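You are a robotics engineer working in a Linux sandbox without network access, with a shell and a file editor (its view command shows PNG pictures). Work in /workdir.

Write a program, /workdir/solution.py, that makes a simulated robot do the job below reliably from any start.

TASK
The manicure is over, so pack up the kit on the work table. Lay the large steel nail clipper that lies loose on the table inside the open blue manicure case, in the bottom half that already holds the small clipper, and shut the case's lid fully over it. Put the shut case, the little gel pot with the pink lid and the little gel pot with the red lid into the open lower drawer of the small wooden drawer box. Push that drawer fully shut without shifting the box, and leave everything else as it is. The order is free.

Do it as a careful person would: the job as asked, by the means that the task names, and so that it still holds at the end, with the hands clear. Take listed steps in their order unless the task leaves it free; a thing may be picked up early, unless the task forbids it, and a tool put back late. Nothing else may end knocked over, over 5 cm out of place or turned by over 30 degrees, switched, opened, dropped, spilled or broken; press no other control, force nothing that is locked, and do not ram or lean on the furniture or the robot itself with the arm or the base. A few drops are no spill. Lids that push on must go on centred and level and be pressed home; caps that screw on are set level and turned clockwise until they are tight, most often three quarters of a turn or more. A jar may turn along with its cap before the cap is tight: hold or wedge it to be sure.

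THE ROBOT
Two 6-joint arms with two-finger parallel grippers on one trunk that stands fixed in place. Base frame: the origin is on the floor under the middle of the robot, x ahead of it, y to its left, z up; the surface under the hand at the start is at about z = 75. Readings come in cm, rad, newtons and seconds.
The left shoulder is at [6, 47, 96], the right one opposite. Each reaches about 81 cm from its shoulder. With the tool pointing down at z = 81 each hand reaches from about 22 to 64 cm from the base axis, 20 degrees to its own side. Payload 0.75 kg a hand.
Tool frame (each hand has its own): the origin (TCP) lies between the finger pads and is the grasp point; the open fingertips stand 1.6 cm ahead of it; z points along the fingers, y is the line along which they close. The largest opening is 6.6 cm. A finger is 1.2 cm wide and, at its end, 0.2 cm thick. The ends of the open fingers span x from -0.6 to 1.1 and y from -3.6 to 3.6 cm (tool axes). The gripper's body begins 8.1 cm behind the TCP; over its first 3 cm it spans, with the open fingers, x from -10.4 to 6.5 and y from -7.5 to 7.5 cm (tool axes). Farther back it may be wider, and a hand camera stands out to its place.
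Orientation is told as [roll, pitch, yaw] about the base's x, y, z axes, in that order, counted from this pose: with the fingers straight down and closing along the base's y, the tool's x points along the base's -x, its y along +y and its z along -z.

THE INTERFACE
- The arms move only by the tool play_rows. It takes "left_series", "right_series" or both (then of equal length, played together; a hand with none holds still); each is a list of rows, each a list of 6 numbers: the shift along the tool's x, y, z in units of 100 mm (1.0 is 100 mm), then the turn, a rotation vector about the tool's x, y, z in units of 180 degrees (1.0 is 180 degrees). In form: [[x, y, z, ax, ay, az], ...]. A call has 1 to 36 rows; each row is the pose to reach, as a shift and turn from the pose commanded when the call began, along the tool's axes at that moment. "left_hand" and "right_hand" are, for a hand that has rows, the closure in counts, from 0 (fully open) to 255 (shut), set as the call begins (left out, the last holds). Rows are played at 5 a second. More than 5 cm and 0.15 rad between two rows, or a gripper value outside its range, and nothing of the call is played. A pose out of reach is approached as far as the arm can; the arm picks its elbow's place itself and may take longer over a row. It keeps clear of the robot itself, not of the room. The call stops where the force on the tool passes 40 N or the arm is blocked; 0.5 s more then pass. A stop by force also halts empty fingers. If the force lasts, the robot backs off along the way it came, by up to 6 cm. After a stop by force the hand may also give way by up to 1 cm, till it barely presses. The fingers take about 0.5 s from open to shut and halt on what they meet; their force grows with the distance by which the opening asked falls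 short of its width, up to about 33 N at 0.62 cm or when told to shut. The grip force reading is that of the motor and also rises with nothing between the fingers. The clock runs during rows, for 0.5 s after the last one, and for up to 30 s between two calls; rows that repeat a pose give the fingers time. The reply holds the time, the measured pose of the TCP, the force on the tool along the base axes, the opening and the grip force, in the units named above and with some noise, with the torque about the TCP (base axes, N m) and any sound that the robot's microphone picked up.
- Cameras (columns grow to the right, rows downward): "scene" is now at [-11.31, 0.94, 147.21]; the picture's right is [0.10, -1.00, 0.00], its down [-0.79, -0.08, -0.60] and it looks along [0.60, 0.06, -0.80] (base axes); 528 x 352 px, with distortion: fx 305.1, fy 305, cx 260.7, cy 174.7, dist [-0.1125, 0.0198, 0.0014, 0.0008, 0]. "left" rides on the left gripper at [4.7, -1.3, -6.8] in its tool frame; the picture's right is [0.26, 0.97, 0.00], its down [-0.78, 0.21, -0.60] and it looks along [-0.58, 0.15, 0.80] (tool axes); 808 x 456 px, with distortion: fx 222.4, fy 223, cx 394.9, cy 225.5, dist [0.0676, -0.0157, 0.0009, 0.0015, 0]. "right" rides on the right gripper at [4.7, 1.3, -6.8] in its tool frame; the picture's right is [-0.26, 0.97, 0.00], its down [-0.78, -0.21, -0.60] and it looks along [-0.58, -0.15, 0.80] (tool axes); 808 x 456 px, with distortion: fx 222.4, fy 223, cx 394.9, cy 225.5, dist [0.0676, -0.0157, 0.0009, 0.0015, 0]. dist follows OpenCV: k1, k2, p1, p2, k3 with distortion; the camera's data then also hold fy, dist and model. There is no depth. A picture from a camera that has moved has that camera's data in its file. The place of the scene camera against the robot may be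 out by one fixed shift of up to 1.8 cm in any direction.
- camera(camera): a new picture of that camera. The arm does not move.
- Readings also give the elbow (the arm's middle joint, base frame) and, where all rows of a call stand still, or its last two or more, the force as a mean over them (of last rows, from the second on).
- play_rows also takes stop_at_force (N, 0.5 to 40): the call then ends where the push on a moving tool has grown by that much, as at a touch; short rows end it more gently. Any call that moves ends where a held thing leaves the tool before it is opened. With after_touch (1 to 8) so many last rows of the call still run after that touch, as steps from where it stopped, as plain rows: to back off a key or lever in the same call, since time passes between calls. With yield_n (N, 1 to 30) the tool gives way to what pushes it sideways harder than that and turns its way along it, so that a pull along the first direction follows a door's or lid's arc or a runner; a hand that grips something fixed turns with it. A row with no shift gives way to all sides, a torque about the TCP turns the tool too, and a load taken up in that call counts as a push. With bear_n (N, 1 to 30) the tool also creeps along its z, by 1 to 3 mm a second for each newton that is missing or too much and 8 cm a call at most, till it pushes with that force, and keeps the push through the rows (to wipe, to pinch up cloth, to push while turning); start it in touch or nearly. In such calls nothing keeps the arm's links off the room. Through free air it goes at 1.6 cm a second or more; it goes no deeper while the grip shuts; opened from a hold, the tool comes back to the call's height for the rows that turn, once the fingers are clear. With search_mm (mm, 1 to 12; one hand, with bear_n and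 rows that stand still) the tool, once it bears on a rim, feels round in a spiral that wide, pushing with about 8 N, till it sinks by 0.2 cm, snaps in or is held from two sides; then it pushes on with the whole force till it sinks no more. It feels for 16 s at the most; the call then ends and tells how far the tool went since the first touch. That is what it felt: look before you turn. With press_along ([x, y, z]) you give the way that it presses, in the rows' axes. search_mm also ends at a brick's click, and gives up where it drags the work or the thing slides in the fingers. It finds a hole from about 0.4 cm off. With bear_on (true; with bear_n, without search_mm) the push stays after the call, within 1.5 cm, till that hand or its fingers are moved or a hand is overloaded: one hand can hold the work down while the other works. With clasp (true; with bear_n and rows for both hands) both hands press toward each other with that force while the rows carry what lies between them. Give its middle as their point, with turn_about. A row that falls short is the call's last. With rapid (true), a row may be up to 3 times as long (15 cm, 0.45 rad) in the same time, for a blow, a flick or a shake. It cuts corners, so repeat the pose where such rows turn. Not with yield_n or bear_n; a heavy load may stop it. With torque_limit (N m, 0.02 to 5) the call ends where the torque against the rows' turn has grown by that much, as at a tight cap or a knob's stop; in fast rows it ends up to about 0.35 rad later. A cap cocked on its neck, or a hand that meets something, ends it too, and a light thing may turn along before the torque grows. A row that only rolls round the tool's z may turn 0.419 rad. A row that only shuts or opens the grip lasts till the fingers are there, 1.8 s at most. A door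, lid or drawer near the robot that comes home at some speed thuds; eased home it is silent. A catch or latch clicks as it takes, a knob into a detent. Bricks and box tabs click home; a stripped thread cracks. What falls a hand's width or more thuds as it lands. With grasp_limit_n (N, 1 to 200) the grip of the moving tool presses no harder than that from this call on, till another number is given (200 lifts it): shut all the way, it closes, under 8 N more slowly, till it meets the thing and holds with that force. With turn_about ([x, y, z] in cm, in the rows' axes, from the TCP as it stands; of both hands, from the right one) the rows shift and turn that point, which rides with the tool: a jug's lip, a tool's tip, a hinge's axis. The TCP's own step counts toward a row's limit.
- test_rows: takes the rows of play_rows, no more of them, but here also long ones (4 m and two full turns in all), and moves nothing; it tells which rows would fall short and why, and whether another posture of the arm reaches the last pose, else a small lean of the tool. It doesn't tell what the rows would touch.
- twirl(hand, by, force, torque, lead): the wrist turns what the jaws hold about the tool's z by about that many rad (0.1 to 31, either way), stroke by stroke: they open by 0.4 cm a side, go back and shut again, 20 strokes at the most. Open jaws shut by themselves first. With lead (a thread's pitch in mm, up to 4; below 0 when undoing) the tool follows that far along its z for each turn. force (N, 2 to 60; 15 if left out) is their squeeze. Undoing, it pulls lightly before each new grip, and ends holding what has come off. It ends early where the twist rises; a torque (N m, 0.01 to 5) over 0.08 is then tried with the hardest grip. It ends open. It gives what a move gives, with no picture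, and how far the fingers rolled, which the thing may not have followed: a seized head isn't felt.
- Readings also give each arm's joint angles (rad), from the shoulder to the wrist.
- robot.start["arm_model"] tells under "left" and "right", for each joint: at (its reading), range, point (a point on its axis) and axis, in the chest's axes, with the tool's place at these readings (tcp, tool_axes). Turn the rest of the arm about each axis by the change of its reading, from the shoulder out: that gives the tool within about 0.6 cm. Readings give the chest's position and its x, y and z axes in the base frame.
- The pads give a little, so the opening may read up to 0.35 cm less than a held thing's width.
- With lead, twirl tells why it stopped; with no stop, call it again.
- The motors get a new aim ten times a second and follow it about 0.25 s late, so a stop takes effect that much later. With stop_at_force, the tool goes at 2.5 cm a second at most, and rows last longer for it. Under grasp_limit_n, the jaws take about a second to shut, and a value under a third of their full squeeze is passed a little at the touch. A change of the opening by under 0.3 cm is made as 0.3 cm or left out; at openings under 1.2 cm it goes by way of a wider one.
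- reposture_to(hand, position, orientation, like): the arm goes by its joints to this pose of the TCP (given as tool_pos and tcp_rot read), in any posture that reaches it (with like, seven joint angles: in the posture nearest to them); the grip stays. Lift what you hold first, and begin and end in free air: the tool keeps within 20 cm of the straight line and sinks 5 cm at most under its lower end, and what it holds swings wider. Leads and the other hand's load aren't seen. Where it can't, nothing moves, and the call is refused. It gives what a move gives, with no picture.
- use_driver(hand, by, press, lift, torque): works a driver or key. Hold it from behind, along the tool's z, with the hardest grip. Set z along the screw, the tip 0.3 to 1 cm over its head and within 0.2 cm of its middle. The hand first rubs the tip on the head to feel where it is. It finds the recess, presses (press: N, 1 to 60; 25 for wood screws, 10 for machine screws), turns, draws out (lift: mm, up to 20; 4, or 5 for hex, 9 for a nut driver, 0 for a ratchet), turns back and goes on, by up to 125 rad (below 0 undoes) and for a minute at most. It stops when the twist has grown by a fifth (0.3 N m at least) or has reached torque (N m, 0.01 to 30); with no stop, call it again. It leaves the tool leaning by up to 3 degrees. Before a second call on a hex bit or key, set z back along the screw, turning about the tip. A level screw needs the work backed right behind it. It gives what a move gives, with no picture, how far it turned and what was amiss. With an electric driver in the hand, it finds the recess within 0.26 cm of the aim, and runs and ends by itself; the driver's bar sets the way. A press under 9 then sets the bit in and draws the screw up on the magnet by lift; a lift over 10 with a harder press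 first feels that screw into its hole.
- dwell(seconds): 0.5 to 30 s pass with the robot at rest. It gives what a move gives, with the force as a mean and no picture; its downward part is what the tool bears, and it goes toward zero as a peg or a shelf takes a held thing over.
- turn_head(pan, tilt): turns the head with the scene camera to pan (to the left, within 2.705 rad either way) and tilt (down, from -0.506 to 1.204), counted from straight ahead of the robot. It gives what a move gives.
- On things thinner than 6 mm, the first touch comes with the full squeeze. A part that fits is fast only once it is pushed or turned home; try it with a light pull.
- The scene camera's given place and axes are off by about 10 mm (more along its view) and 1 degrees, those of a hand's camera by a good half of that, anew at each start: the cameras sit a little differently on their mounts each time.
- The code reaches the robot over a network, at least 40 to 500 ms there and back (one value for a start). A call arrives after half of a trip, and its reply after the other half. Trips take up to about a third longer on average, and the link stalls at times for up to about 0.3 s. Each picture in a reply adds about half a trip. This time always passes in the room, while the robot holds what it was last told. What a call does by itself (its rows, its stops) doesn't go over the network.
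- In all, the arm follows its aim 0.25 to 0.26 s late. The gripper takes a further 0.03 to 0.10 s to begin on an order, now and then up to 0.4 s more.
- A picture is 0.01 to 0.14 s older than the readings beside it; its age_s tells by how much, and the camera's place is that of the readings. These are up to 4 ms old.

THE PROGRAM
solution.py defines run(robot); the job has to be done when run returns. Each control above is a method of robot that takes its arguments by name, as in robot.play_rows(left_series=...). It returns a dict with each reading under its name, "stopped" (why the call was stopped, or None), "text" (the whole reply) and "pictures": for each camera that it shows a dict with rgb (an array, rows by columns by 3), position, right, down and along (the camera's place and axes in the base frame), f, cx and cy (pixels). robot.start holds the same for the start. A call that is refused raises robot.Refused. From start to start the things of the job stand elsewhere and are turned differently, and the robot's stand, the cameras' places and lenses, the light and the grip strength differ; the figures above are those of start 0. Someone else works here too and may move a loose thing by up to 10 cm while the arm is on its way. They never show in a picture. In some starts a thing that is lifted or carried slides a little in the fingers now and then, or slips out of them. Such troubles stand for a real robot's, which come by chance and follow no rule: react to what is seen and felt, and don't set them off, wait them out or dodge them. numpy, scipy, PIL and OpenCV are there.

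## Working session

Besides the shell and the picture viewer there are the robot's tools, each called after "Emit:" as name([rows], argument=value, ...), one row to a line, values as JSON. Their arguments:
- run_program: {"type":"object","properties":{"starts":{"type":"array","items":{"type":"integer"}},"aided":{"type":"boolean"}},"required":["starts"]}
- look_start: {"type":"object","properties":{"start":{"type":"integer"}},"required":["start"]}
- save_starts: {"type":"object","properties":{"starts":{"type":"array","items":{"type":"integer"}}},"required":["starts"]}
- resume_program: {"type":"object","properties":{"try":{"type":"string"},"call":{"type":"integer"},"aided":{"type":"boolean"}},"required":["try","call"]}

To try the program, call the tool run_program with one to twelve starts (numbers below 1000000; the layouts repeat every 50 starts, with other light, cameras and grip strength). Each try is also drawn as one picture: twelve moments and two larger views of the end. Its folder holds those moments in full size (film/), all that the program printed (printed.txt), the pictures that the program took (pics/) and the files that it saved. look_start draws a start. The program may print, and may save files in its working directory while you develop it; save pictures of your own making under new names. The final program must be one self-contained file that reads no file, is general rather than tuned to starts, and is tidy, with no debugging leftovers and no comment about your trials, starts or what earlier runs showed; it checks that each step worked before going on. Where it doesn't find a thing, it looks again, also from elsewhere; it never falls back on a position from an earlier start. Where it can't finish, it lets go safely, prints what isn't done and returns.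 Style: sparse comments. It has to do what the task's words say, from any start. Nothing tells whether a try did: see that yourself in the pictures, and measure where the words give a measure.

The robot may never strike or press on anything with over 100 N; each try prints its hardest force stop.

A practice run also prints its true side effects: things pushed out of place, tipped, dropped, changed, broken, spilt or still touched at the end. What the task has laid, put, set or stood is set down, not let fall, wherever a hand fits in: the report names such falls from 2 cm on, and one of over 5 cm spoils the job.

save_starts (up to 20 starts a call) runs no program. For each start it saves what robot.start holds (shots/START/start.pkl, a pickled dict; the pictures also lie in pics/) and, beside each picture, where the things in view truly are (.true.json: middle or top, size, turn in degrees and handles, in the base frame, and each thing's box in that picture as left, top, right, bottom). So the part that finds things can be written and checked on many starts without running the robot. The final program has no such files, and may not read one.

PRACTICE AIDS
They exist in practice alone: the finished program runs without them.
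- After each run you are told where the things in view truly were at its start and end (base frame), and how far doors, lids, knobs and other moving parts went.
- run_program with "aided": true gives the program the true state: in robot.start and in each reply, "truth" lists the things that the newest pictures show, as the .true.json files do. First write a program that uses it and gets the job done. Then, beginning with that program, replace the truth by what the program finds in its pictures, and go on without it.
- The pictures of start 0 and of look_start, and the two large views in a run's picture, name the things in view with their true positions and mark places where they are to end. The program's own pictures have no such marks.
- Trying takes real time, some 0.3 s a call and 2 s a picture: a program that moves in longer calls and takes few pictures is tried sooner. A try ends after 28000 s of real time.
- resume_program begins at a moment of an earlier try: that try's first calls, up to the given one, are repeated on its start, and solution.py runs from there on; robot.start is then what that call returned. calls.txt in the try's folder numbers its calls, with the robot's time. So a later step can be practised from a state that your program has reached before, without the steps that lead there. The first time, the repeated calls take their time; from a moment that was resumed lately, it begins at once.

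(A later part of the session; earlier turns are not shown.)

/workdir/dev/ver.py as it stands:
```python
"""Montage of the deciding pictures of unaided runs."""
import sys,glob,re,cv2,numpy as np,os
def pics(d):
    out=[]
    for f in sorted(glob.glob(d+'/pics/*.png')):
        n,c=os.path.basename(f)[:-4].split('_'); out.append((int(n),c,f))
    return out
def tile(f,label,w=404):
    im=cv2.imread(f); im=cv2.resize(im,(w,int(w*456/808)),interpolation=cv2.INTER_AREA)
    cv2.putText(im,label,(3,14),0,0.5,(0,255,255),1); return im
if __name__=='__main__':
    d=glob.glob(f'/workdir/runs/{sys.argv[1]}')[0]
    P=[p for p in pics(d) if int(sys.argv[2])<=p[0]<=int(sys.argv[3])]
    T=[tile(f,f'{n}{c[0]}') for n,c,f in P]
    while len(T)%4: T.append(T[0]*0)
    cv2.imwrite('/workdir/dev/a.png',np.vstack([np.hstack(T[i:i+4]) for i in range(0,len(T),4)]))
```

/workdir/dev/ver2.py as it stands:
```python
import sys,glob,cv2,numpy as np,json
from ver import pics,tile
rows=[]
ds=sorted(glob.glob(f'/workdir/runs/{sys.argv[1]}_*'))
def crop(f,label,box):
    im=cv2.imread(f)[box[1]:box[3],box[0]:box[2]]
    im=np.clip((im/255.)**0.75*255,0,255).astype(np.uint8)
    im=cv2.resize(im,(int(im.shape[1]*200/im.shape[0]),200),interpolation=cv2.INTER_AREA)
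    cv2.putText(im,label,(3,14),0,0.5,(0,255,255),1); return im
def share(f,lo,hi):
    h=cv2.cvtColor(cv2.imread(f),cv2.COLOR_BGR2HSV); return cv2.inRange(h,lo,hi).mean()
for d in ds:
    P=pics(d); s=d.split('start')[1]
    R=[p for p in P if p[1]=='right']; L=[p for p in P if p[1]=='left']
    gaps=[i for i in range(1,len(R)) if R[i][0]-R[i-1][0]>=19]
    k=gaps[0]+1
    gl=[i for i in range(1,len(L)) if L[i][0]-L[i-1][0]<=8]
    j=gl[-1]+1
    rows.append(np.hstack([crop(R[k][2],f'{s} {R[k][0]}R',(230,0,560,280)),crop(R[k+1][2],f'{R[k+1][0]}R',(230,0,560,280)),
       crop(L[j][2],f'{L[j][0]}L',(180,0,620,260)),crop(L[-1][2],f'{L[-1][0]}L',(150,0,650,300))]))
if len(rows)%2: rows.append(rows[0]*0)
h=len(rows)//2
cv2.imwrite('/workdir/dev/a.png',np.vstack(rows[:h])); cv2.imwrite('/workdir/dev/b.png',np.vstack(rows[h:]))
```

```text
truly, at the start (base frame, cm): large nail clipper middle [37.6, -31.1, 75.1], turned -61.0 degrees; manicure case middle [33.7, -21.0, 75.7], turned -87.0 degrees; blue manicure case lid middle [37.8, -20.7, 79.1], turned to 92.3 degrees (shut 0.0, open 180.0); inside of the drawer box lower drawer top [54.8, 15.0, 76.6], turned -90.0 degrees; pink gel pot middle [47.0, 37.0, 76.0], turned -90.0 degrees; red gel pot middle [37.0, 35.0, 76.0], turned -90.0 degrees; drawer box lower drawer middle [54.5, 15.0, 77.8], slid to 14.0 (shut 0.0, open 14.5); blue set ear pick elastic middle [37.7, -20.6, 79.9], slid to -0.0 (shut 0.0, open 0.6); blue set tweezers elastic middle [37.6, -20.6, 78.8], slid to -0.0 (shut 0.0, open 0.6); blue set file elastic middle [37.4, -20.6, 77.5], slid to -0.0 (shut 0.0, open 0.6); blue set small nail clipper lever middle [34.9, -19.9, 75.8], turned to -0.0 degrees (shut 0.0, open 174.0); blue set small clipper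 elastic middle [34.9, -19.5, 75.7], slid to 0.24 (shut 0.0, open 0.6); blue set small nail clipper jaw middle [34.9, -19.8, 75.7], turned to -0.0 degrees (shut 0.0, open 2.0); small nail clipper middle [34.9, -19.3, 75.5], turned -87.0 degrees; blue set spare elastic middle [33.6, -19.5, 75.5], slid to -0.0 (shut 0.0, open 0.6); blue case clasp button middle [30.5, -21.1, 76.2], slid to -0.0 (shut 0.0, open 0.2)
truly, at the end (base frame, cm): drawer box lower drawer middle [68.5, 15.0, 77.8], slid to 0.0 (shut 0.0, open 14.5); gold ring middle [56.0, 40.7, 75.2], turned -90.0 degrees; gel brush middle [57.3, -45.1, 75.4], turned -86.0 degrees; silver ring middle [57.1, 38.1, 75.2], turned -90.0 degrees; practice nail on a white stand middle [50.0, -63.0, 76.6], turned -90.0 degrees; night light middle [43.2, -70.0, 77.3], turned -90.0 degrees; lid middle [64.5, 37.5, 79.8], turned -70.0 degrees; dial middle [66.0, -45.0, 79.8], turned to 0.0 degrees (shut 0.0, open 355.0); soak bowl middle [62.5, 51.5, 78.4], turned -90.0 degrees; body butter jar middle [64.5, 37.5, 77.5], turned -70.0 degrees; kitchen timer middle [66.0, -45.0, 76.7], turned -90.0 degrees; blue gel pot lid middle [66.5, -34.9, 76.9], turned -76.0 degrees; trinket dish middle [61.0, -61.5, 76.2], turned -90.0 degrees; blue gel pot middle [66.5, -34.9, 76.0], turned -76.0 degrees; practice nail on a green stand middle [50.0, -73.0, 76.6], turned -90.0 degrees
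truly, parts that move: blue manicure case lid turns from 0 (shut) to 180 (open) degrees: 92.3 at the start, 0.1 to 95.1 on the way, 1 at the end; drawer box lower drawer slides from 0 (shut) to 145 (open) mm: 140 at the start, -0 to 140 on the way, 0 at the end; blue set ear pick elastic slides from 0 (shut) to 6 (open) mm: -0 at the start, -0 to -0 on the way, -0 at the end; blue set tweezers elastic slides from 0 (shut) to 6 (open) mm: -0 at the start, -0 to -0 on the way, -0 at the end; blue set file elastic slides from 0 (shut) to 6 (open) mm: -0 at the start, -0 to -0 on the way, -0 at the end; blue set small nail clipper lever turns from 0 (shut) to 174 (open) degrees: -0 at the start, -0 to -0 on the way, -0 at the end; blue set small clipper elastic slides from 0 (shut) to 6 (open) mm: 2.4 at the start, 2.4 to 2.4 on the way, 2.4 at the end; blue set small nail clipper jaw turns from 0 (shut) to 2 (open) degrees: -0 at the start, -0 to -0 on the way, -0 at the end

start 5026: the program ran to its end; ended at 310 s after 169 calls; force stops 0; side effects: none; picture: runs/033_start5026/film.png
truly, at the start (base frame, cm): large nail clipper middle [41.1, -29.2, 75.1], turned 11.0 degrees; manicure case middle [27.3, -6.7, 75.7], turned -156.0 degrees; blue manicure case lid middle [29.0, -10.6, 79.1], turned to 92.3 degrees (shut 0.0, open 180.0); inside of the drawer box lower drawer top [44.8, 15.0, 76.6], turned -90.0 degrees; pink gel pot middle [37.0, 37.0, 76.0], turned -90.0 degrees; red gel pot middle [27.0, 35.0, 76.0], turned -90.0 degrees; drawer box lower drawer middle [44.5, 15.0, 77.8], slid to 14.0 (shut 0.0, open 14.5); blue set ear pick elastic middle [29.1, -10.3, 79.9], slid to -0.0 (shut 0.0, open 0.6); blue set tweezers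 elastic middle [29.1, -10.3, 78.8], slid to -0.0 (shut 0.0, open 0.6); blue set file elastic middle [29.0, -10.1, 77.5], slid to -0.0 (shut 0.0, open 0.6); blue set small clipper elastic middle [29.2, -7.4, 75.7], slid to 0.24 (shut 0.0, open 0.6); blue set small nail clipper lever middle [28.8, -7.5, 75.8], turned to -0.0 degrees (shut 0.0, open 174.0); blue set small nail clipper jaw middle [28.9, -7.5, 75.7], turned to -0.0 degrees (shut 0.0, open 2.0); small nail clipper middle [29.3, -7.3, 75.5], turned -156.0 degrees; blue set spare elastic middle [28.7, -6.2, 75.5], slid to -0.0 (shut 0.0, open 0.6); blue set large clipper elastic middle [28.1, -4.9, 75.6], slid to -0.0 (shut 0.0, open 0.6)
truly, at the end (base frame, cm): drawer box lower drawer middle [58.5, 15.0, 77.8], slid to 0.0 (shut 0.0, open 14.5); gold ring middle [46.0, 40.7, 75.2], turned -90.0 degrees; gel brush middle [47.3, -45.0, 75.4], turned -86.0 degrees; silver ring middle [47.1, 38.1, 75.2], turned -90.0 degrees; lid middle [54.5, 37.5, 79.8], turned -70.0 degrees; dial middle [56.0, -45.0, 79.8], turned to 0.0 degrees (shut 0.0, open 355.0); practice nail on a white stand middle [40.0, -63.0, 76.6], turned -90.0 degrees; night light switch middle [33.6, -70.0, 81.4], turned to -10.0 degrees (shut -10.0, open 10.0); body butter jar middle [54.5, 37.5, 77.5], turned -70.0 degrees; kitchen timer middle [56.0, -45.0, 76.7], turned -90.0 degrees; soak bowl middle [52.5, 51.5, 78.4], turned -90.0 degrees; blue gel pot lid middle [56.5, -34.9, 76.9], turned -76.0 degrees; night light middle [33.2, -70.0, 77.3], turned -90.0 degrees; blue gel pot middle [56.5, -34.9, 76.0], turned -76.0 degrees; practice nail on a black stand middle [40.0, -68.0, 76.6], turned -90.0 degrees; trinket dish middle [51.0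, -61.5, 76.2], turned -90.0 degrees
truly, parts that move: blue manicure case lid turns from 0 (shut) to 180 (open) degrees: 92.3 at the start, -0 to 93.8 on the way, 1 at the end; drawer box lower drawer slides from 0 (shut) to 145 (open) mm: 140 at the start, -0 to 140 on the way, 0 at the end; blue set ear pick elastic slides from 0 (shut) to 6 (open) mm: -0 at the start, -0 to -0 on the way, -0 at the end; blue set tweezers elastic slides from 0 (shut) to 6 (open) mm: -0 at the start, -0 to -0 on the way, -0 at the end; blue set file elastic slides from 0 (shut) to 6 (open) mm: -0 at the start, -0 to -0 on the way, -0 at the end; blue set small clipper elastic slides from 0 (shut) to 6 (open) mm: 2.4 at the start, 2.4 to 2.4 on the way, 2.4 at the end; blue set small nail clipper lever turns from 0 (shut) to 174 (open) degrees: -0 at the start, -0 to -0 on the way, -0 at the end; blue set small nail clipper jaw turns from 0 (shut) to 2 (open) degrees: -0 at the start, -0 to -0 on the way, -0 at the end

start 5028: the program ran to its end; ended at 306 s after 151 calls; force stops 1, the hardest at 40 N; side effects: none; picture: runs/033_start5028/film.png
truly, at the start (base frame, cm): large nail clipper middle [37.9, -31.9, 75.1], turned 69.0 degrees; manicure case middle [35.6, 0.4, 75.7], turned 127.0 degrees; blue manicure case lid middle [32.3, -2.1, 79.1], turned to 92.3 degrees (shut 0.0, open 180.0); inside of the drawer box lower drawer top [39.8, 20.0, 76.6], turned -90.0 degrees; pink gel pot middle [32.0, 42.0, 76.0], turned -90.0 degrees; drawer box lower drawer middle [39.5, 20.0, 77.8], slid to 14.0 (shut 0.0, open 14.5); lid middle [49.5, 42.5, 79.8], turned -70.0 degrees; pink gel pot lid middle [32.0, 42.0, 76.9], turned -90.0 degrees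; silver ring middle [42.1, 43.1, 75.2], turned -90.0 degrees; gold ring middle [41.0, 45.7, 75.2], turned -90.0 degrees; body butter jar middle [49.5, 42.5, 77.5], turned -70.0 degrees; soak bowl middle [47.5, 56.5, 78.4], turned -90.0 degrees; red gel pot lid middle [22.0, 40.0, 76.9], turned -90.0 degrees; bath thermometer middle [56.5, 49.5, 75.6], turned -90.0 degrees; drawer box upper drawer middle [53.5, 20.0, 84.4], slid to 0.0 (shut 0.0, open 14.5); blue set small nail clipper lever middle [35.1, -1.2, 75.8], turned to -0.0 degrees (shut 0.0, open 174.0)
truly, at the end (base frame, cm): drawer box lower drawer middle [53.5, 20.0, 77.8], slid to 0.0 (shut 0.0, open 14.5); gel brush middle [42.3, -40.1, 75.4], turned -86.0 degrees; silver ring middle [42.1, 43.1, 75.2], turned -90.0 degrees; gold ring middle [41.0, 45.7, 75.2], turned -90.0 degrees; lid middle [49.5, 42.5, 79.8], turned -70.0 degrees; dial middle [51.0, -40.0, 79.8], turned to 0.0 degrees (shut 0.0, open 355.0); practice nail on a white stand middle [35.0, -58.0, 76.6], turned -90.0 degrees; night light switch middle [28.6, -65.0, 81.4], turned to -10.0 degrees (shut -10.0, open 10.0); body butter jar middle [49.5, 42.5, 77.5], turned -70.0 degrees; kitchen timer middle [51.0, -40.0, 76.7], turned -90.0 degrees; night light middle [28.2, -65.0, 77.3], turned -90.0 degrees; trinket dish middle [46.0, -56.5, 76.2], turned -90.0 degrees; practice nail on a black stand middle [35.0, -63.0, 76.6], turned -90.0 degrees; lid middle [46.0, -70.0, 96.0], turned -90.0 degrees; brush pot middle [54.5, -48.5, 79.9], turned -90.0 degrees; blue gel pot lid middle [51.5, -29.9, 76.9], turned -76.0 degrees
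truly, parts that move: blue manicure case lid turns from 0 (shut) to 180 (open) degrees: 92.3 at the start, -0 to 95.3 on the way, 1 at the end; drawer box lower drawer slides from 0 (shut) to 145 (open) mm: 140 at the start, -0 to 140 on the way, 0 at the end; drawer box upper drawer slides from 0 (shut) to 145 (open) mm: 0 at the start, 0 to 0 on the way, 0 at the end; blue set small nail clipper lever turns from 0 (shut) to 174 (open) degrees: -0 at the start, -0 to -0 on the way, -0 at the end; blue set small nail clipper jaw turns from 0 (shut) to 2 (open) degrees: -0 at the start, -0 to -0 on the way, -0 at the end; blue set small clipper elastic slides from 0 (shut) to 6 (open) mm: 2.4 at the start, 2.4 to 2.4 on the way, 2.4 at the end; blue set spare elastic slides from 0 (shut) to 6 (open) mm: -0 at the start, -0 to -0 on the way, -0 at the end; blue set ear pick elastic slides from 0 (shut) to 6 (open) mm: -0 at the start, -0 to -0 on the way, -0 at the end
Trying again: the left arm was stopped: stopped in row 1 (left hand): the force on the tool passed its limit at 40 N (the readings are from after the stop); the commanded pose is now the measured one.

start 5029: the program ran to its end; ended at 292 s after 172 calls; force stops 0; side effects: none; picture: runs/033_start5029/film.png
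truly, at the start (base frame, cm): large nail clipper middle [43.4, -30.0, 75.1], turned -105.0 degrees; manicure case middle [36.0, -14.4, 75.7], turned 135.0 degrees; blue manicure case lid middle [33.1, -17.3, 79.1], turned to 92.3 degrees (shut 0.0, open 180.0); inside of the drawer box lower drawer top [44.8, 20.0, 76.6], turned -90.0 degrees; pink gel pot middle [37.0, 42.0, 76.0], turned -90.0 degrees; red gel pot middle [27.0, 40.0, 76.0], turned -90.0 degrees; drawer box lower drawer middle [44.5, 20.0, 77.8], slid to 14.0 (shut 0.0, open 14.5); drawer box upper drawer middle [58.5, 20.0, 84.4], slid to 0.0 (shut 0.0, open 14.5); blue set ear pick elastic middle [33.3, -17.4, 79.9], slid to -0.0 (shut 0.0, open 0.6); blue set tweezers elastic middle [33.4, -17.3, 78.8], slid to -0.0 (shut 0.0, open 0.6); blue case clasp button middle [38.3, -12.2, 76.2], slid to -0.0 (shut 0.0, open 0.2); blue set file elastic middle [33.5, -17.2, 77.5], slid to -0.0 (shut 0.0, open 0.6); small drawer box middle [61.0, 20.0, 82.1], turned -90.0 degrees; blue set large clipper elastic middle [38.0, -14.5, 75.6], slid to -0.0 (shut 0.0, open 0.6); blue set small nail clipper lever middle [35.8, -16.0, 75.8], turned to -0.0 degrees (shut 0.0, open 174.0); blue set spare elastic middle [37.0, -15.4, 75.5], slid to -0.0 (shut 0.0, open 0.6)
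truly, at the end (base frame, cm): drawer box lower drawer middle [58.5, 20.0, 77.8], slid to 0.0 (shut 0.0, open 14.5); night light switch middle [33.6, -65.0, 81.4], turned to -10.0 degrees (shut -10.0, open 10.0); gel brush middle [47.3, -40.0, 75.4], turned -86.0 degrees; practice nail on a white stand middle [40.0, -58.0, 76.6], turned -90.0 degrees; gold ring middle [46.0, 45.7, 75.2], turned -90.0 degrees; silver ring middle [47.1, 43.1, 75.2], turned -90.0 degrees; night light middle [33.2, -65.0, 77.3], turned -90.0 degrees; lid middle [54.5, 42.5, 79.8], turned -70.0 degrees; dial middle [56.0, -40.0, 79.8], turned to 0.0 degrees (shut 0.0, open 355.0); practice nail on a black stand middle [40.0, -63.0, 76.6], turned -90.0 degrees; body butter jar middle [54.5, 42.5, 77.5], turned -70.0 degrees; kitchen timer middle [56.0, -40.0, 76.7], turned -90.0 degrees; trinket dish middle [51.0, -56.5, 76.2], turned -90.0 degrees; lid middle [51.0, -70.0, 96.0], turned -90.0 degrees; brush pot middle [59.5, -48.5, 79.9], turned -90.0 degrees; practice nail on a green stand middle [40.0, -68.0, 76.6], turned -90.0 degrees
truly, parts that move: blue manicure case lid turns from 0 (shut) to 180 (open) degrees: 92.3 at the start, -0 to 93.8 on the way, 1 at the end; drawer box lower drawer slides from 0 (shut) to 145 (open) mm: 140 at the start, -0 to 140 on the way, 0 at the end; drawer box upper drawer slides from 0 (shut) to 145 (open) mm: 0 at the start, 0 to 0 on the way, 0 at the end; blue set ear pick elastic slides from 0 (shut) to 6 (open) mm: -0 at the start, -0 to -0 on the way, -0 at the end; blue set tweezers elastic slides from 0 (shut) to 6 (open) mm: -0 at the start, -0 to -0 on the way, -0 at the end; blue case clasp button slides from 0 (shut) to 2 (open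) mm: -0 at the start, -0 to -0 on the way, -0 at the end; blue set file elastic slides from 0 (shut) to 6 (open) mm: -0 at the start, -0 to -0 on the way, -0 at the end; blue set large clipper elastic slides from 0 (shut) to 6 (open) mm: -0 at the start, -0 to 2.1 on the way, 2 at the end

start 5030: the program ran to its end; ended at 365 s after 187 calls; force stops 0; side effects: none; picture: runs/033_start5030/film.png
truly, at the start (base frame, cm): large nail clipper middle [46.3, -35.4, 75.1], turned -96.0 degrees; manicure case middle [45.0, -15.6, 75.7], turned -119.0 degrees; blue manicure case lid middle [48.6, -17.6, 79.1], turned to 92.3 degrees (shut 0.0, open 180.0); inside of the drawer box lower drawer top [44.8, 10.0, 76.6], turned -90.0 degrees; pink gel pot middle [37.0, 32.0, 76.0], turned -90.0 degrees; red gel pot middle [27.0, 30.0, 76.0], turned -90.0 degrees; drawer box lower drawer middle [44.5, 10.0, 77.8], slid to 14.0 (shut 0.0, open 14.5); blue set pusher elastic middle [48.7, -17.4, 81.0], slid to -0.0 (shut 0.0, open 0.6); blue set ear pick elastic middle [48.6, -17.4, 79.9], slid to -0.0 (shut 0.0, open 0.6); blue set tweezers elastic middle [48.5, -17.3, 78.8], slid to -0.0 (shut 0.0, open 0.6); blue case clasp button middle [42.2, -14.1, 76.2], slid to -0.0 (shut 0.0, open 0.2); blue set file elastic middle [48.4, -17.2, 77.5], slid to -0.0 (shut 0.0, open 0.6); blue set large clipper elastic middle [44.4, -13.7, 75.6], slid to -0.0 (shut 0.0, open 0.6); blue set small nail clipper lever middle [46.6, -15.4, 75.8], turned to -0.0 degrees (shut 0.0, open 174.0); blue set spare elastic middle [45.7, -14.3, 75.5], slid to -0.0 (shut 0.0, open 0.6); blue set small nail clipper jaw middle [46.6, -15.3, 75.7], turned to -0.0 degrees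 (shut 0.0, open 2.0)
truly, at the end (base frame, cm): drawer box lower drawer middle [58.5, 10.0, 77.8], slid to 0.0 (shut 0.0, open 14.5); gold ring middle [46.0, 35.7, 75.2], turned -90.0 degrees; silver ring middle [47.1, 33.1, 75.2], turned -90.0 degrees; gel brush middle [47.3, -50.1, 75.4], turned -86.0 degrees; lid middle [54.5, 32.5, 79.8], turned -70.0 degrees; soak bowl middle [52.5, 46.5, 78.4], turned -90.0 degrees; dial middle [56.0, -50.0, 79.8], turned to 0.0 degrees (shut 0.0, open 355.0); body butter jar middle [54.5, 32.5, 77.5], turned -70.0 degrees; blue gel pot lid middle [56.5, -39.9, 76.9], turned -76.0 degrees; kitchen timer middle [56.0, -50.0, 76.7], turned -90.0 degrees; blue gel pot middle [56.5, -39.9, 76.0], turned -76.0 degrees; practice nail on a white stand middle [40.0, -68.0, 76.6], turned -90.0 degrees; night light switch middle [33.5, -75.0, 81.4], turned to -10.0 degrees (shut -10.0, open 10.0); brush pot middle [59.5, -58.5, 79.9], turned -90.0 degrees; night light middle [33.2, -75.0, 77.3], turned -90.0 degrees; trinket dish middle [51.0, -66.5, 76.2], turned -90.0 degrees
truly, parts that move: blue manicure case lid turns from 0 (shut) to 180 (open) degrees: 92.3 at the start, -0 to 96.7 on the way, 1 at the end; drawer box lower drawer slides from 0 (shut) to 145 (open) mm: 140 at the start, 0 to 140 on the way, 0 at the end; blue set pusher elastic slides from 0 (shut) to 6 (open) mm: -0 at the start, -0 to -0 on the way, -0 at the end; blue set ear pick elastic slides from 0 (shut) to 6 (open) mm: -0 at the start, -0 to -0 on the way, -0 at the end; blue set tweezers elastic slides from 0 (shut) to 6 (open) mm: -0 at the start, -0 to -0 on the way, -0 at the end; blue case clasp button slides from 0 (shut) to 2 (open) mm: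 -0 at the start, -0 to -0 on the way, -0 at the end; blue set file elastic slides from 0 (shut) to 6 (open) mm: -0 at the start, -0 to -0 on the way, -0 at the end; blue set large clipper elastic slides from 0 (shut) to 6 (open) mm: -0 at the start, -0 to 2.1 on the way, 2 at the end
Trying again: the left arm was stopped: stopped in row 7 (left hand): the held thing left the tool; the commanded pose is now the measured one.

start 5032: the program ran to its end; ended at 376 s after 191 calls; force stops 0; side effects: none; picture: runs/033_start5032/film.png
truly, at the start (base frame, cm): large nail clipper middle [44.6, -29.3, 75.1], turned -27.0 degrees; manicure case middle [48.2, -14.0, 75.7], turned -70.0 degrees; blue manicure case lid middle [52.1, -12.6, 79.1], turned to 92.3 degrees (shut 0.0, open 180.0); inside of the drawer box lower drawer top [44.8, 15.0, 76.6], turned -90.0 degrees; pink gel pot middle [37.0, 37.0, 76.0], turned -90.0 degrees; red gel pot middle [27.0, 35.0, 76.0], turned -90.0 degrees; drawer box lower drawer middle [44.5, 15.0, 77.8], slid to 14.0 (shut 0.0, open 14.5); drawer box upper drawer middle [58.5, 15.0, 84.4], slid to 0.0 (shut 0.0, open 14.5); blue set ear pick elastic middle [51.9, -12.4, 79.9], slid to -0.0 (shut 0.0, open 0.6); blue case clasp button middle [45.2, -15.0, 76.2], slid to -0.0 (shut 0.0, open 0.2); pink gel pot lid middle [37.0, 37.0, 76.9], turned -90.0 degrees; blue set large clipper elastic middle [46.4, -13.1, 75.6], slid to -0.0 (shut 0.0, open 0.6); blue set tweezers elastic middle [51.8, -12.4, 78.8], slid to -0.0 (shut 0.0, open 0.6); red gel pot lid middle [27.0, 35.0, 76.9], turned -90.0 degrees; blue set spare elastic middle [47.7, -12.6, 75.5], slid to -0.0 (shut 0.0, open 0.6); blue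 set file elastic middle [51.6, -12.5, 77.5], slid to -0.0 (shut 0.0, open 0.6)
truly, at the end (base frame, cm): drawer box lower drawer middle [58.5, 15.0, 77.8], slid to 0.0 (shut 0.0, open 14.5); gold ring middle [46.0, 40.7, 75.2], turned -90.0 degrees; gel brush middle [47.3, -45.1, 75.4], turned -86.0 degrees; silver ring middle [47.1, 38.1, 75.2], turned -90.0 degrees; lid middle [54.5, 37.5, 79.8], turned -70.0 degrees; dial middle [56.0, -45.0, 79.8], turned to 0.0 degrees (shut 0.0, open 355.0); practice nail on a white stand middle [40.0, -63.0, 76.6], turned -90.0 degrees; night light switch middle [33.6, -70.0, 81.4], turned to -10.0 degrees (shut -10.0, open 10.0); body butter jar middle [54.5, 37.5, 77.5], turned -70.0 degrees; kitchen timer middle [56.0, -45.0, 76.7], turned -90.0 degrees; soak bowl middle [52.5, 51.5, 78.4], turned -90.0 degrees; night light middle [33.2, -70.0, 77.3], turned -90.0 degrees; blue gel pot lid middle [56.5, -34.9, 76.9], turned -76.0 degrees; blue gel pot middle [56.5, -34.9, 76.0], turned -76.0 degrees; practice nail on a black stand middle [40.0, -68.0, 76.6], turned -90.0 degrees; trinket dish middle [51.0, -61.5, 76.2], turned -90.0 degrees
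truly, parts that move: blue manicure case lid turns from 0 (shut) to 180 (open) degrees: 92.3 at the start, -0 to 94 on the way, 1 at the end; drawer box lower drawer slides from 0 (shut) to 145 (open) mm: 140 at the start, -0 to 140 on the way, 0 at the end; drawer box upper drawer slides from 0 (shut) to 145 (open) mm: 0 at the start, 0 to 0 on the way, 0 at the end; blue set ear pick elastic slides from 0 (shut) to 6 (open) mm: -0 at the start, -0 to -0 on the way, -0 at the end; blue case clasp button slides from 0 (shut) to 2 (open) mm: -0 at the start, -0 to -0 on the way, -0 at the end; blue set large clipper elastic slides from 0 (shut) to 6 (open) mm: -0 at the start, -0 to 2.1 on the way, 2 at the end; blue set tweezers elastic slides from 0 (shut) to 6 (open) mm: -0 at the start, -0 to -0 on the way, -0 at the end; blue set spare elastic slides from 0 (shut) to 6 (open) mm: -0 at the start, -0 to -0 on the way, -0 at the end
```

```bash
cd /workdir/dev; python3 ver2.py 033; python3 -c "
import cv2,numpy as np
a,b=cv2.imread('a.png'),cv2.imread('b.png')
cv2.imwrite('a.png',cv2.resize(np.hstack([a,b]),None,fx=0.72,fy=0.72,interpolation=cv2.INTER_AREA))"; cd ..; for d in runs/033_start50{17,28,30}; do echo $d $(ls $d/pics | grep png | sed 's/.png//; s/_left/L/; s/_right/R/; s/_scene/S/' | tr '\n' ' '); done; grep -i -n "stop" runs/033_start5017/calls.txt runs/033_start5028/calls.txt | head
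```

```text
runs/033_start5017 000L 000R 000S 003L 005R 006S 007S 009L 013R 016S 018R 021R 047R 050R 053R 073R 088R 099R 101R 103R 105R 113R 128L 130L 133L 136L 142L 153L 155L 157L 160L 167L 180L 182L 184L 191L 203L 214L 225L
runs/033_start5028 000L 000R 000S 003L 006R 007S 008S 010L 015R 018S 020R 023R 046R 061R 073R 077L 080L 082L 085L 091L 105L 107L 109L 112L 119L 131L 134L 136L 143L 159L 170L 181L
runs/033_start5030 000L 000R 000S 003L 006R 007S 008S 010L 014R 017S 019R 022R 045R 061R 073R 076R 078R 081R 087R 103L 106L 108L 110L 120L 123L 125L 127L 133L 146L 148L 151L 153L 160L 174L 176L 178L 185L 198L 211L 222L
```

View /workdir/dev/a.png

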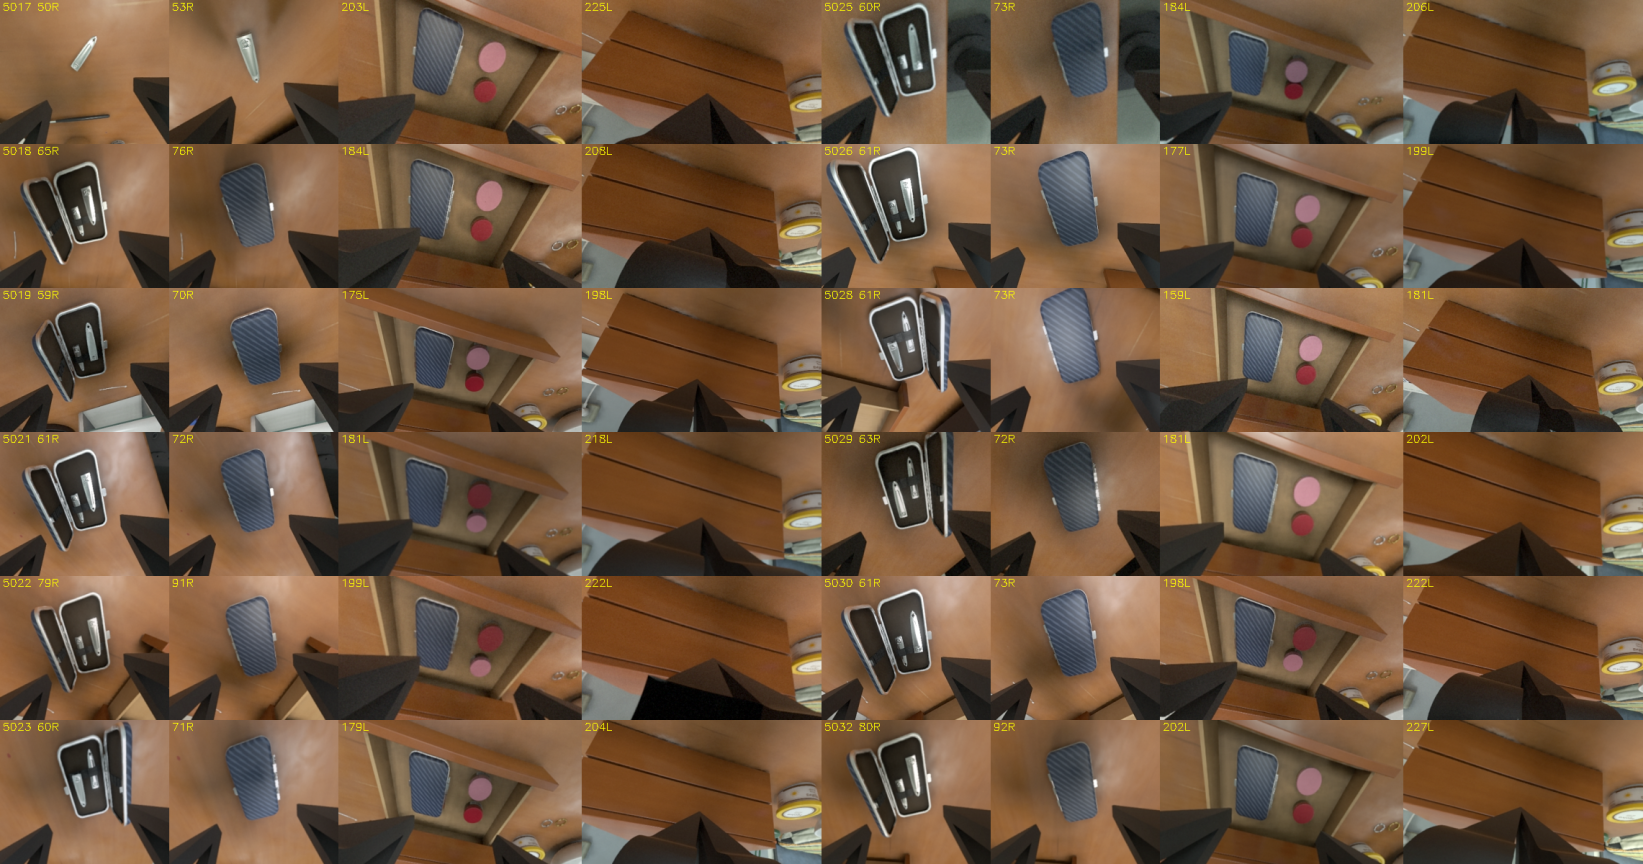

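```bash
cd /workdir; python3 - <<'E'
import sys; sys.path.insert(0,'dev')
from ver import *
T=[tile(f'runs/033_start5017/pics/{n}_right.png','5017 '+n) for n in ('021','050','088','099')]+[tile(f'runs/033_start5028/pics/{n}_left.png','5028 '+n) for n in ('131','136','143','159')]
cv2.imwrite('dev/a.png',np.vstack([np.hstack(T[:4]),np.hstack(T[4:])]))
E
sed -n 17,42p runs/033_start5017/calls.txt | tr '\n' ';'; echo; sed -n 108,151p runs/033_start5028/calls.txt | tr '\n' ';'; echo; grep -n "def release" -A14 dev/src/*.py | cut -d- -f3- ; grep -n "def lay_clipper" -A48 dev/src/80_kit.py | cut -d- -f2-
```

```text
17 30.3 s play_rows;18 30.4 s camera;19 31.7 s play_rows;20 32.7 s play_rows;21 33.7 s play_rows;22 34.5 s play_rows;23 35.6 s play_rows;24 36.4 s play_rows;25 37.4 s play_rows;26 38.8 s play_rows;27 39.9 s play_rows;28 40.9 s play_rows;29 41.7 s play_rows;30 42.5 s play_rows;31 43.9 s play_rows;32 44.7 s play_rows;33 45.6 s play_rows;34 47.0 s play_rows;35 48.2 s play_rows;36 50.1 s play_rows;37 51.3 s play_rows;38 59.1 s play_rows;39 60.0 s play_rows;40 60.1 s camera;41 65.1 s play_rows;42 65.2 s camera;
108 220.5 s camera;109 227.9 s play_rows;110 228.2 s camera;111 230.0 s play_rows;112 231.8 s play_rows;113 233.6 s play_rows;114 235.9 s play_rows;115 239.9 s play_rows;116 240.2 s camera;117 242.2 s play_rows;118 244.6 s play_rows;119 245.8 s play_rows;120 246.7 s play_rows;121 247.9 s play_rows;122 248.9 s play_rows;123 250.1 s play_rows;124 251.2 s play_rows;125 252.3 s play_rows;126 254.1 s play_rows;127 255.5 s play_rows;128 257.5 s play_rows;129 265.1 s play_rows;130 265.4 s camera;131 269.7 s play_rows;132 271.9 s play_rows;133 276.6 s play_rows;134 277.6 s play_rows;135 278.6 s play_rows;136 279.8 s play_rows;137 280.7 s play_rows;138 282.5 s play_rows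;139 284.7 s play_rows;140 285.0 s camera;141 289.5 s play_rows;142 291.4 s play_rows;143 292.4 s play_rows;144 293.4 s play_rows;145 294.4 s play_rows;146 295.4 s play_rows;147 296.3 s play_rows;148 298.1 s play_rows;149 300.5 s play_rows;150 300.8 s camera;151 305.5 s play_rows;
dev/src/80_kit.py:195:def release(arm, opening):
    """Let go of the load and draw the hand straight up."""
    pose, arm.load = arm.pose(), None
    arm.grip(min(opening, MAX_OPENING))
    arm.move(raised(pose, 1.5), step=0.7, free=False)
    arm.move(raised(pose, 8.0), step=1.6)
124:    def lay_clipper(self, case, clipper, loose):
        room, arm = self.room, self.arm
        _, pick, lay = self.plan_clipper(case, clipper)
        lift = 0.0 if loose else 0.35
        self.set_down, self.regrips = False, 0 if loose else self.regrips + 1
        room.travel(arm, raised(self.on_clipper(clipper, pick), 4.5), opening=4.0 if loose else 2.6, without=(clipper,))
        if loose:
            seen = self.search.sight_clipper(arm, arm.look(), clipper, 2.0)
            if seen is None or abs(wrap(seen.yaw - clipper.yaw, np.pi)) > 0.5:
                raise Trouble("the clipper is not where it was")
            pick = rot_z(np.pi * (abs(wrap(seen.yaw - clipper.yaw)) > np.pi / 2)) @ pick
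            clipper = seen
        pose = raised(self.on_clipper(clipper, pick), lift)
        arm.move(raised(pose, 2.0), step=1.2, opening=3.0 if loose else 2.6)
        arm.settle(raised(pose, 2.0), within=(0.35, 0.3, 0.5))
        pose = raised(pose, arm.touch_down(pose))
        # Fingers that press on the table jam as they close, so most of the way is closed just above it.
        arm.hover(pose)
        arm.grip(1.8)
        arm.nudge(-0.2 * UP)
        if not 0.8 < arm.grip(0.0) < 1.7:
            raise Trouble("the clipper was missed")
        arm.load = Load((np.zeros(3), pick), CLIPPER_BLOCK, arm.opening(), pose)
        room.clipper = None
        try:
            pose = self.find_lane(case, lay)
            arm.move(raised(pose, 2.5), step=1.2)
            arm.settle(raised(pose, 2.5), within=(0.4, 0.2, 0.5))
            arm.touch_down(pose)
        except Trouble:
            room.clipper = clipper if arm.holds() else Clipper(arm.pose()[0][:2])
            raise
        self.set_down = True
        release(arm, 2.2)

    def find_lane(self, case, R):
        """Look past the held clipper for the place where it is to lie."""
        tip, axes = self.in_lane(case, R)
        for shift in ([0.5, 0.0, -10.0], [1.5, 1.5, -12.0], [1.0, -1.5, -9.0]):
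            self.room.travel(self.arm, (tip + axes @ shift, axes), without=(case,))
            seen = self.search.sight_case(self.arm, self.arm.look(), case, 3.0)
            if seen is not None and not seen.is_shut() and abs(wrap(seen.yaw - case.yaw)) < 0.5:
                return self.in_lane(seen, R)
        raise Trouble("the case is not where it was")

    def shut_lid(self, case):
        room, arm = self.room, self.arm
        R = self.plan_lid(case)[1]
        level = replace(case, rock=0.0)
```

View /workdir/dev/a.png

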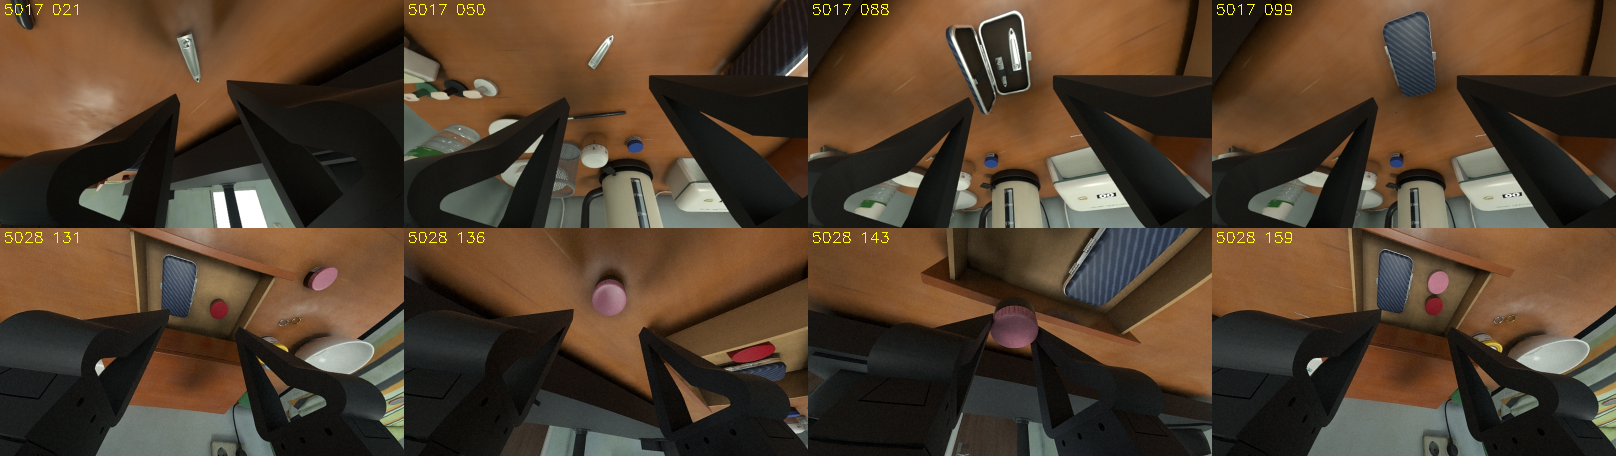

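```bash
cd /workdir; cat > solution.py <<'E'
def run(robot):
    s = robot.start
    for h in ("left", "right"):
        print(h, *(s.get(h + k) for k in ("_tool_pos", "_wrist_force", "_moment", "_opening", "_grip_force")))
    print(s.get("stopped"))
E
```

```text
(no output)
```

Emit:
resume_program(try="033_start5017", call=33)

```text
start 5017: the program ran to its end; ended at 46 s after 0 calls; force stops 1, the hardest at 40 N; side effects: blue large clipper is still touched; blue large clipper jaw is still touched; picture: runs/034_start5017/film.png
truly, at the start (base frame, cm): large nail clipper middle [30.5, -42.1, 75.1], turned -39.0 degrees; manicure case middle [30.8, -18.1, 75.7], turned 164.0 degrees; blue manicure case lid middle [29.6, -22.1, 79.1], turned to 92.3 degrees (shut 0.0, open 180.0); inside of the drawer box lower drawer top [39.8, 15.0, 76.6], turned -90.0 degrees; pink gel pot middle [32.0, 37.0, 76.0], turned -90.0 degrees; drawer box lower drawer middle [39.5, 15.0, 77.8], slid to 14.0 (shut 0.0, open 14.5); drawer box upper drawer middle [53.5, 15.0, 84.4], slid to 0.0 (shut 0.0, open 14.5); blue set ear pick elastic middle [29.8, -22.0, 79.9], slid to -0.0 (shut 0.0, open 0.6); blue set tweezers elastic middle [29.9, -21.9, 78.8], slid to -0.0 (shut 0.0, open 0.6); blue set file elastic middle [29.9, -21.8, 77.5], slid to -0.0 (shut 0.0, open 0.6); small drawer box middle [56.0, 15.0, 82.1], turned -90.0 degrees; blue case clasp button middle [31.6, -15.0, 76.2], slid to -0.0 (shut 0.0, open 0.2); blue set large clipper elastic middle [32.5, -17.2, 75.6], slid to -0.0 (shut 0.0, open 0.6); blue set small nail clipper lever middle [31.4, -19.6, 75.8], turned to -0.0 degrees (shut 0.0, open 174.0); blue set small clipper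 elastic middle [31.8, -19.8, 75.7], slid to 0.24 (shut 0.0, open 0.6); blue set spare elastic middle [32.1, -18.5, 75.5], slid to -0.0 (shut 0.0, open 0.6)
truly, at the end (base frame, cm): large nail clipper middle [30.1, -42.5, 75.1], turned -42.0 degrees; manicure case middle [30.8, -18.1, 75.7], turned 164.0 degrees; blue manicure case lid middle [29.6, -22.1, 79.1], turned to 92.3 degrees (shut 0.0, open 180.0); inside of the drawer box lower drawer top [39.8, 15.0, 76.6], turned -90.0 degrees; pink gel pot middle [32.0, 37.0, 76.0], turned -90.0 degrees; drawer box lower drawer middle [39.5, 15.0, 77.8], slid to 14.0 (shut 0.0, open 14.5); blue set large nail clipper lever middle [30.6, -42.9, 75.4], turned to -0.0 degrees (shut 0.0, open 174.0); blue set large nail clipper jaw middle [30.5, -42.8, 75.3], turned to -0.0 degrees (shut 0.0, open 2.0); blue set large nail clipper post middle [31.7, -43.8, 75.3], turned to 0.1 degrees (shut 0.0, open 180.0); gel brush middle [42.3, -45.1, 75.4], turned -86.0 degrees; kitchen timer middle [51.0, -45.0, 76.7], turned -90.0 degrees; practice nail on a white stand middle [35.0, -63.0, 76.6], turned -90.0 degrees; dial middle [51.0, -45.0, 79.8], turned to 0.0 degrees (shut 0.0, open 355.0); pink gel pot lid middle [32.0, 37.0, 76.9], turned -90.0 degrees; blue gel pot lid middle [51.5, -34.9, 76.9], turned -76.0 degrees; red gel pot lid middle [22.0, 35.0, 76.9], turned -90.0 degrees
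truly, parts that move: blue manicure case lid turns from 0 (shut) to 180 (open) degrees: 92.3 at the start, 92.3 to 92.3 on the way, 92.3 at the end; drawer box lower drawer slides from 0 (shut) to 145 (open) mm: 140 at the start, 140 to 140 on the way, 140 at the end; drawer box upper drawer slides from 0 (shut) to 145 (open) mm: 0 at the start, 0 to 0 on the way, 0 at the end; blue set ear pick elastic slides from 0 (shut) to 6 (open) mm: -0 at the start, -0 to -0 on the way, -0 at the end; blue set tweezers elastic slides from 0 (shut) to 6 (open) mm: -0 at the start, -0 to -0 on the way, -0 at the end; blue set file elastic slides from 0 (shut) to 6 (open) mm: -0 at the start, -0 to -0 on the way, -0 at the end; blue case clasp button slides from 0 (shut) to 2 (open) mm: -0 at the start, -0 to -0 on the way, -0 at the end; blue set large clipper elastic slides from 0 (shut) to 6 (open) mm: -0 at the start, -0 to -0 on the way, -0 at the end
left [27.89, 38.21, 98.34] [-0.3, 0.3, -0.8] [-0.17, -0.18, 0.03] 6.6 0.1
right [30.98, -42.99, 77.0] [-2.7, 1.7, 0.4] [-0.09, -0.35, 0.03] 1.17 33.0
stopped in row 1 (right hand): the force on the tool passed its limit at 40 N (the readings are from after the stop); the commanded pose is now the measured one
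```

Emit:
resume_program(try="033_start5028", call=125)

```text
start 5028: the program ran to its end; ended at 252 s after 0 calls; force stops 1, the hardest at 40 N; side effects: box lower drawer is still touched; picture: runs/035_start5028/film.png
truly, at the start (base frame, cm): large nail clipper middle [37.9, -31.9, 75.1], turned 69.0 degrees; manicure case middle [35.6, 0.4, 75.7], turned 127.0 degrees; blue manicure case lid middle [32.3, -2.1, 79.1], turned to 92.3 degrees (shut 0.0, open 180.0); inside of the drawer box lower drawer top [39.8, 20.0, 76.6], turned -90.0 degrees; pink gel pot middle [32.0, 42.0, 76.0], turned -90.0 degrees; drawer box lower drawer middle [39.5, 20.0, 77.8], slid to 14.0 (shut 0.0, open 14.5); lid middle [49.5, 42.5, 79.8], turned -70.0 degrees; pink gel pot lid middle [32.0, 42.0, 76.9], turned -90.0 degrees; silver ring middle [42.1, 43.1, 75.2], turned -90.0 degrees; gold ring middle [41.0, 45.7, 75.2], turned -90.0 degrees; body butter jar middle [49.5, 42.5, 77.5], turned -70.0 degrees; soak bowl middle [47.5, 56.5, 78.4], turned -90.0 degrees; red gel pot lid middle [22.0, 40.0, 76.9], turned -90.0 degrees; bath thermometer middle [56.5, 49.5, 75.6], turned -90.0 degrees; drawer box upper drawer middle [53.5, 20.0, 84.4], slid to 0.0 (shut 0.0, open 14.5); blue set small nail clipper lever middle [35.1, -1.2, 75.8], turned to -0.0 degrees (shut 0.0, open 174.0)
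truly, at the end (base frame, cm): blue manicure case lid middle [40.1, 15.5, 78.3], turned to 1.0 degrees (shut 0.0, open 180.0); inside of the drawer box lower drawer top [39.8, 20.0, 76.5], turned -90.0 degrees; drawer box lower drawer middle [39.5, 20.0, 77.7], slid to 13.99 (shut 0.0, open 14.5); pink gel pot lid middle [37.2, 23.7, 78.3], turned -123.0 degrees; red gel pot lid middle [41.6, 24.8, 78.4], turned 117.0 degrees; drawer box upper drawer middle [53.4, 20.0, 84.5], slid to 0.0 (shut 0.0, open 14.5); silver ring middle [42.1, 43.1, 75.2], turned -90.0 degrees; small drawer box middle [55.9, 20.0, 82.2], turned -90.0 degrees; gold ring middle [41.0, 45.7, 75.2], turned -90.0 degrees; body butter jar middle [49.5, 42.5, 77.5], turned -70.0 degrees; lid middle [49.5, 42.5, 79.8], turned -70.0 degrees; gel brush middle [42.3, -40.1, 75.4], turned -86.0 degrees; dial middle [51.0, -40.0, 79.8], turned to 0.0 degrees (shut 0.0, open 355.0); practice nail on a white stand middle [35.0, -58.0, 76.6], turned -90.0 degrees; night light switch middle [28.6, -65.0, 81.4], turned to -10.0 degrees (shut -10.0, open 10.0); kitchen timer middle [51.0, -40.0, 76.7], turned -90.0 degrees
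truly, parts that move: blue manicure case lid turns from 0 (shut) to 180 (open) degrees: 92.3 at the start, -0 to 95.3 on the way, 1 at the end; drawer box lower drawer slides from 0 (shut) to 145 (open) mm: 140 at the start, 139.9 to 140 on the way, 139.9 at the end; drawer box upper drawer slides from 0 (shut) to 145 (open) mm: 0 at the start, 0 to 0 on the way, 0 at the end; blue set small nail clipper lever turns from 0 (shut) to 174 (open) degrees: -0 at the start, -0 to -0 on the way, -0 at the end; blue set small nail clipper jaw turns from 0 (shut) to 2 (open) degrees: -0 at the start, -0 to -0 on the way, -0 at the end; blue set small clipper elastic slides from 0 (shut) to 6 (open) mm: 2.4 at the start, 2.4 to 2.4 on the way, 2.4 at the end; blue set spare elastic slides from 0 (shut) to 6 (open) mm: -0 at the start, -0 to -0 on the way, -0 at the end; blue set large nail clipper lever turns from 0 (shut) to 174 (open) degrees: -0 at the start, -0 to 0.3 on the way, -0 at the end
left [36.44, 23.48, 78.06] [-0.9, 2.7, 2.3] [-0.4, -0.26, 0.09] 4.64 0.1
right [30.11, -42.13, 99.69] [0.4, 1.2, -0.1] [0.04, -0.03, -0.04] 6.59 0.0
stopped in row 1 (left hand): the force on the tool passed its limit at 40 N (the readings are from after the stop); the commanded pose is now the measured one
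```

Emit:
resume_program(try="033_start5028", call=124)

```text
start 5028: the program ran to its end; ended at 251 s after 0 calls; force stops 0; side effects: pink gel is still touched; pink gel/cap is still touched; picture: runs/036_start5028/film.png
truly, at the start (base frame, cm): large nail clipper middle [37.9, -31.9, 75.1], turned 69.0 degrees; manicure case middle [35.6, 0.4, 75.7], turned 127.0 degrees; blue manicure case lid middle [32.3, -2.1, 79.1], turned to 92.3 degrees (shut 0.0, open 180.0); inside of the drawer box lower drawer top [39.8, 20.0, 76.6], turned -90.0 degrees; pink gel pot middle [32.0, 42.0, 76.0], turned -90.0 degrees; drawer box lower drawer middle [39.5, 20.0, 77.8], slid to 14.0 (shut 0.0, open 14.5); lid middle [49.5, 42.5, 79.8], turned -70.0 degrees; pink gel pot lid middle [32.0, 42.0, 76.9], turned -90.0 degrees; silver ring middle [42.1, 43.1, 75.2], turned -90.0 degrees; gold ring middle [41.0, 45.7, 75.2], turned -90.0 degrees; body butter jar middle [49.5, 42.5, 77.5], turned -70.0 degrees; soak bowl middle [47.5, 56.5, 78.4], turned -90.0 degrees; red gel pot lid middle [22.0, 40.0, 76.9], turned -90.0 degrees; bath thermometer middle [56.5, 49.5, 75.6], turned -90.0 degrees; drawer box upper drawer middle [53.5, 20.0, 84.4], slid to 0.0 (shut 0.0, open 14.5); blue set small nail clipper lever middle [35.1, -1.2, 75.8], turned to -0.0 degrees (shut 0.0, open 174.0)
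truly, at the end (base frame, cm): blue manicure case lid middle [40.0, 15.5, 78.2], turned to 1.0 degrees (shut 0.0, open 180.0); inside of the drawer box lower drawer top [39.8, 20.0, 76.4], turned -90.0 degrees; drawer box lower drawer middle [39.4, 20.0, 77.6], slid to 13.99 (shut 0.0, open 14.5); pink gel pot lid middle [37.0, 23.7, 78.1], turned -123.0 degrees; red gel pot lid middle [41.5, 24.8, 78.3], turned 117.0 degrees; drawer box upper drawer middle [53.2, 20.0, 84.5], slid to 0.0 (shut 0.0, open 14.5); silver ring middle [42.1, 43.1, 75.2], turned -90.0 degrees; small drawer box middle [55.8, 20.0, 82.3], turned -90.0 degrees; gold ring middle [41.0, 45.7, 75.2], turned -90.0 degrees; body butter jar middle [49.5, 42.5, 77.5], turned -70.0 degrees; lid middle [49.5, 42.5, 79.8], turned -70.0 degrees; gel brush middle [42.3, -40.1, 75.4], turned -86.0 degrees; dial middle [51.0, -40.0, 79.8], turned to 0.0 degrees (shut 0.0, open 355.0); practice nail on a white stand middle [35.0, -58.0, 76.6], turned -90.0 degrees; night light switch middle [28.6, -65.0, 81.4], turned to -10.0 degrees (shut -10.0, open 10.0); kitchen timer middle [51.0, -40.0, 76.7], turned -90.0 degrees
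truly, parts that move: blue manicure case lid turns from 0 (shut) to 180 (open) degrees: 92.3 at the start, -0 to 95.3 on the way, 1 at the end; drawer box lower drawer slides from 0 (shut) to 145 (open) mm: 140 at the start, 139.9 to 140 on the way, 139.9 at the end; drawer box upper drawer slides from 0 (shut) to 145 (open) mm: 0 at the start, 0 to 0 on the way, 0 at the end; blue set small nail clipper lever turns from 0 (shut) to 174 (open) degrees: -0 at the start, -0 to -0 on the way, -0 at the end; blue set small nail clipper jaw turns from 0 (shut) to 2 (open) degrees: -0 at the start, -0 to -0 on the way, -0 at the end; blue set small clipper elastic slides from 0 (shut) to 6 (open) mm: 2.4 at the start, 2.4 to 2.4 on the way, 2.4 at the end; blue set spare elastic slides from 0 (shut) to 6 (open) mm: -0 at the start, -0 to -0 on the way, -0 at the end; blue set large nail clipper lever turns from 0 (shut) to 174 (open) degrees: -0 at the start, -0 to 0.3 on the way, -0 at the end
left [36.49, 23.43, 78.31] [0.7, 2.4, 19.1] [0.31, 0.49, -0.1] 3.67 30.8
right [30.12, -42.14, 99.68] [0.3, 1.1, -0.2] [0.0, 0.04, -0.02] 6.59 0.0
None
```

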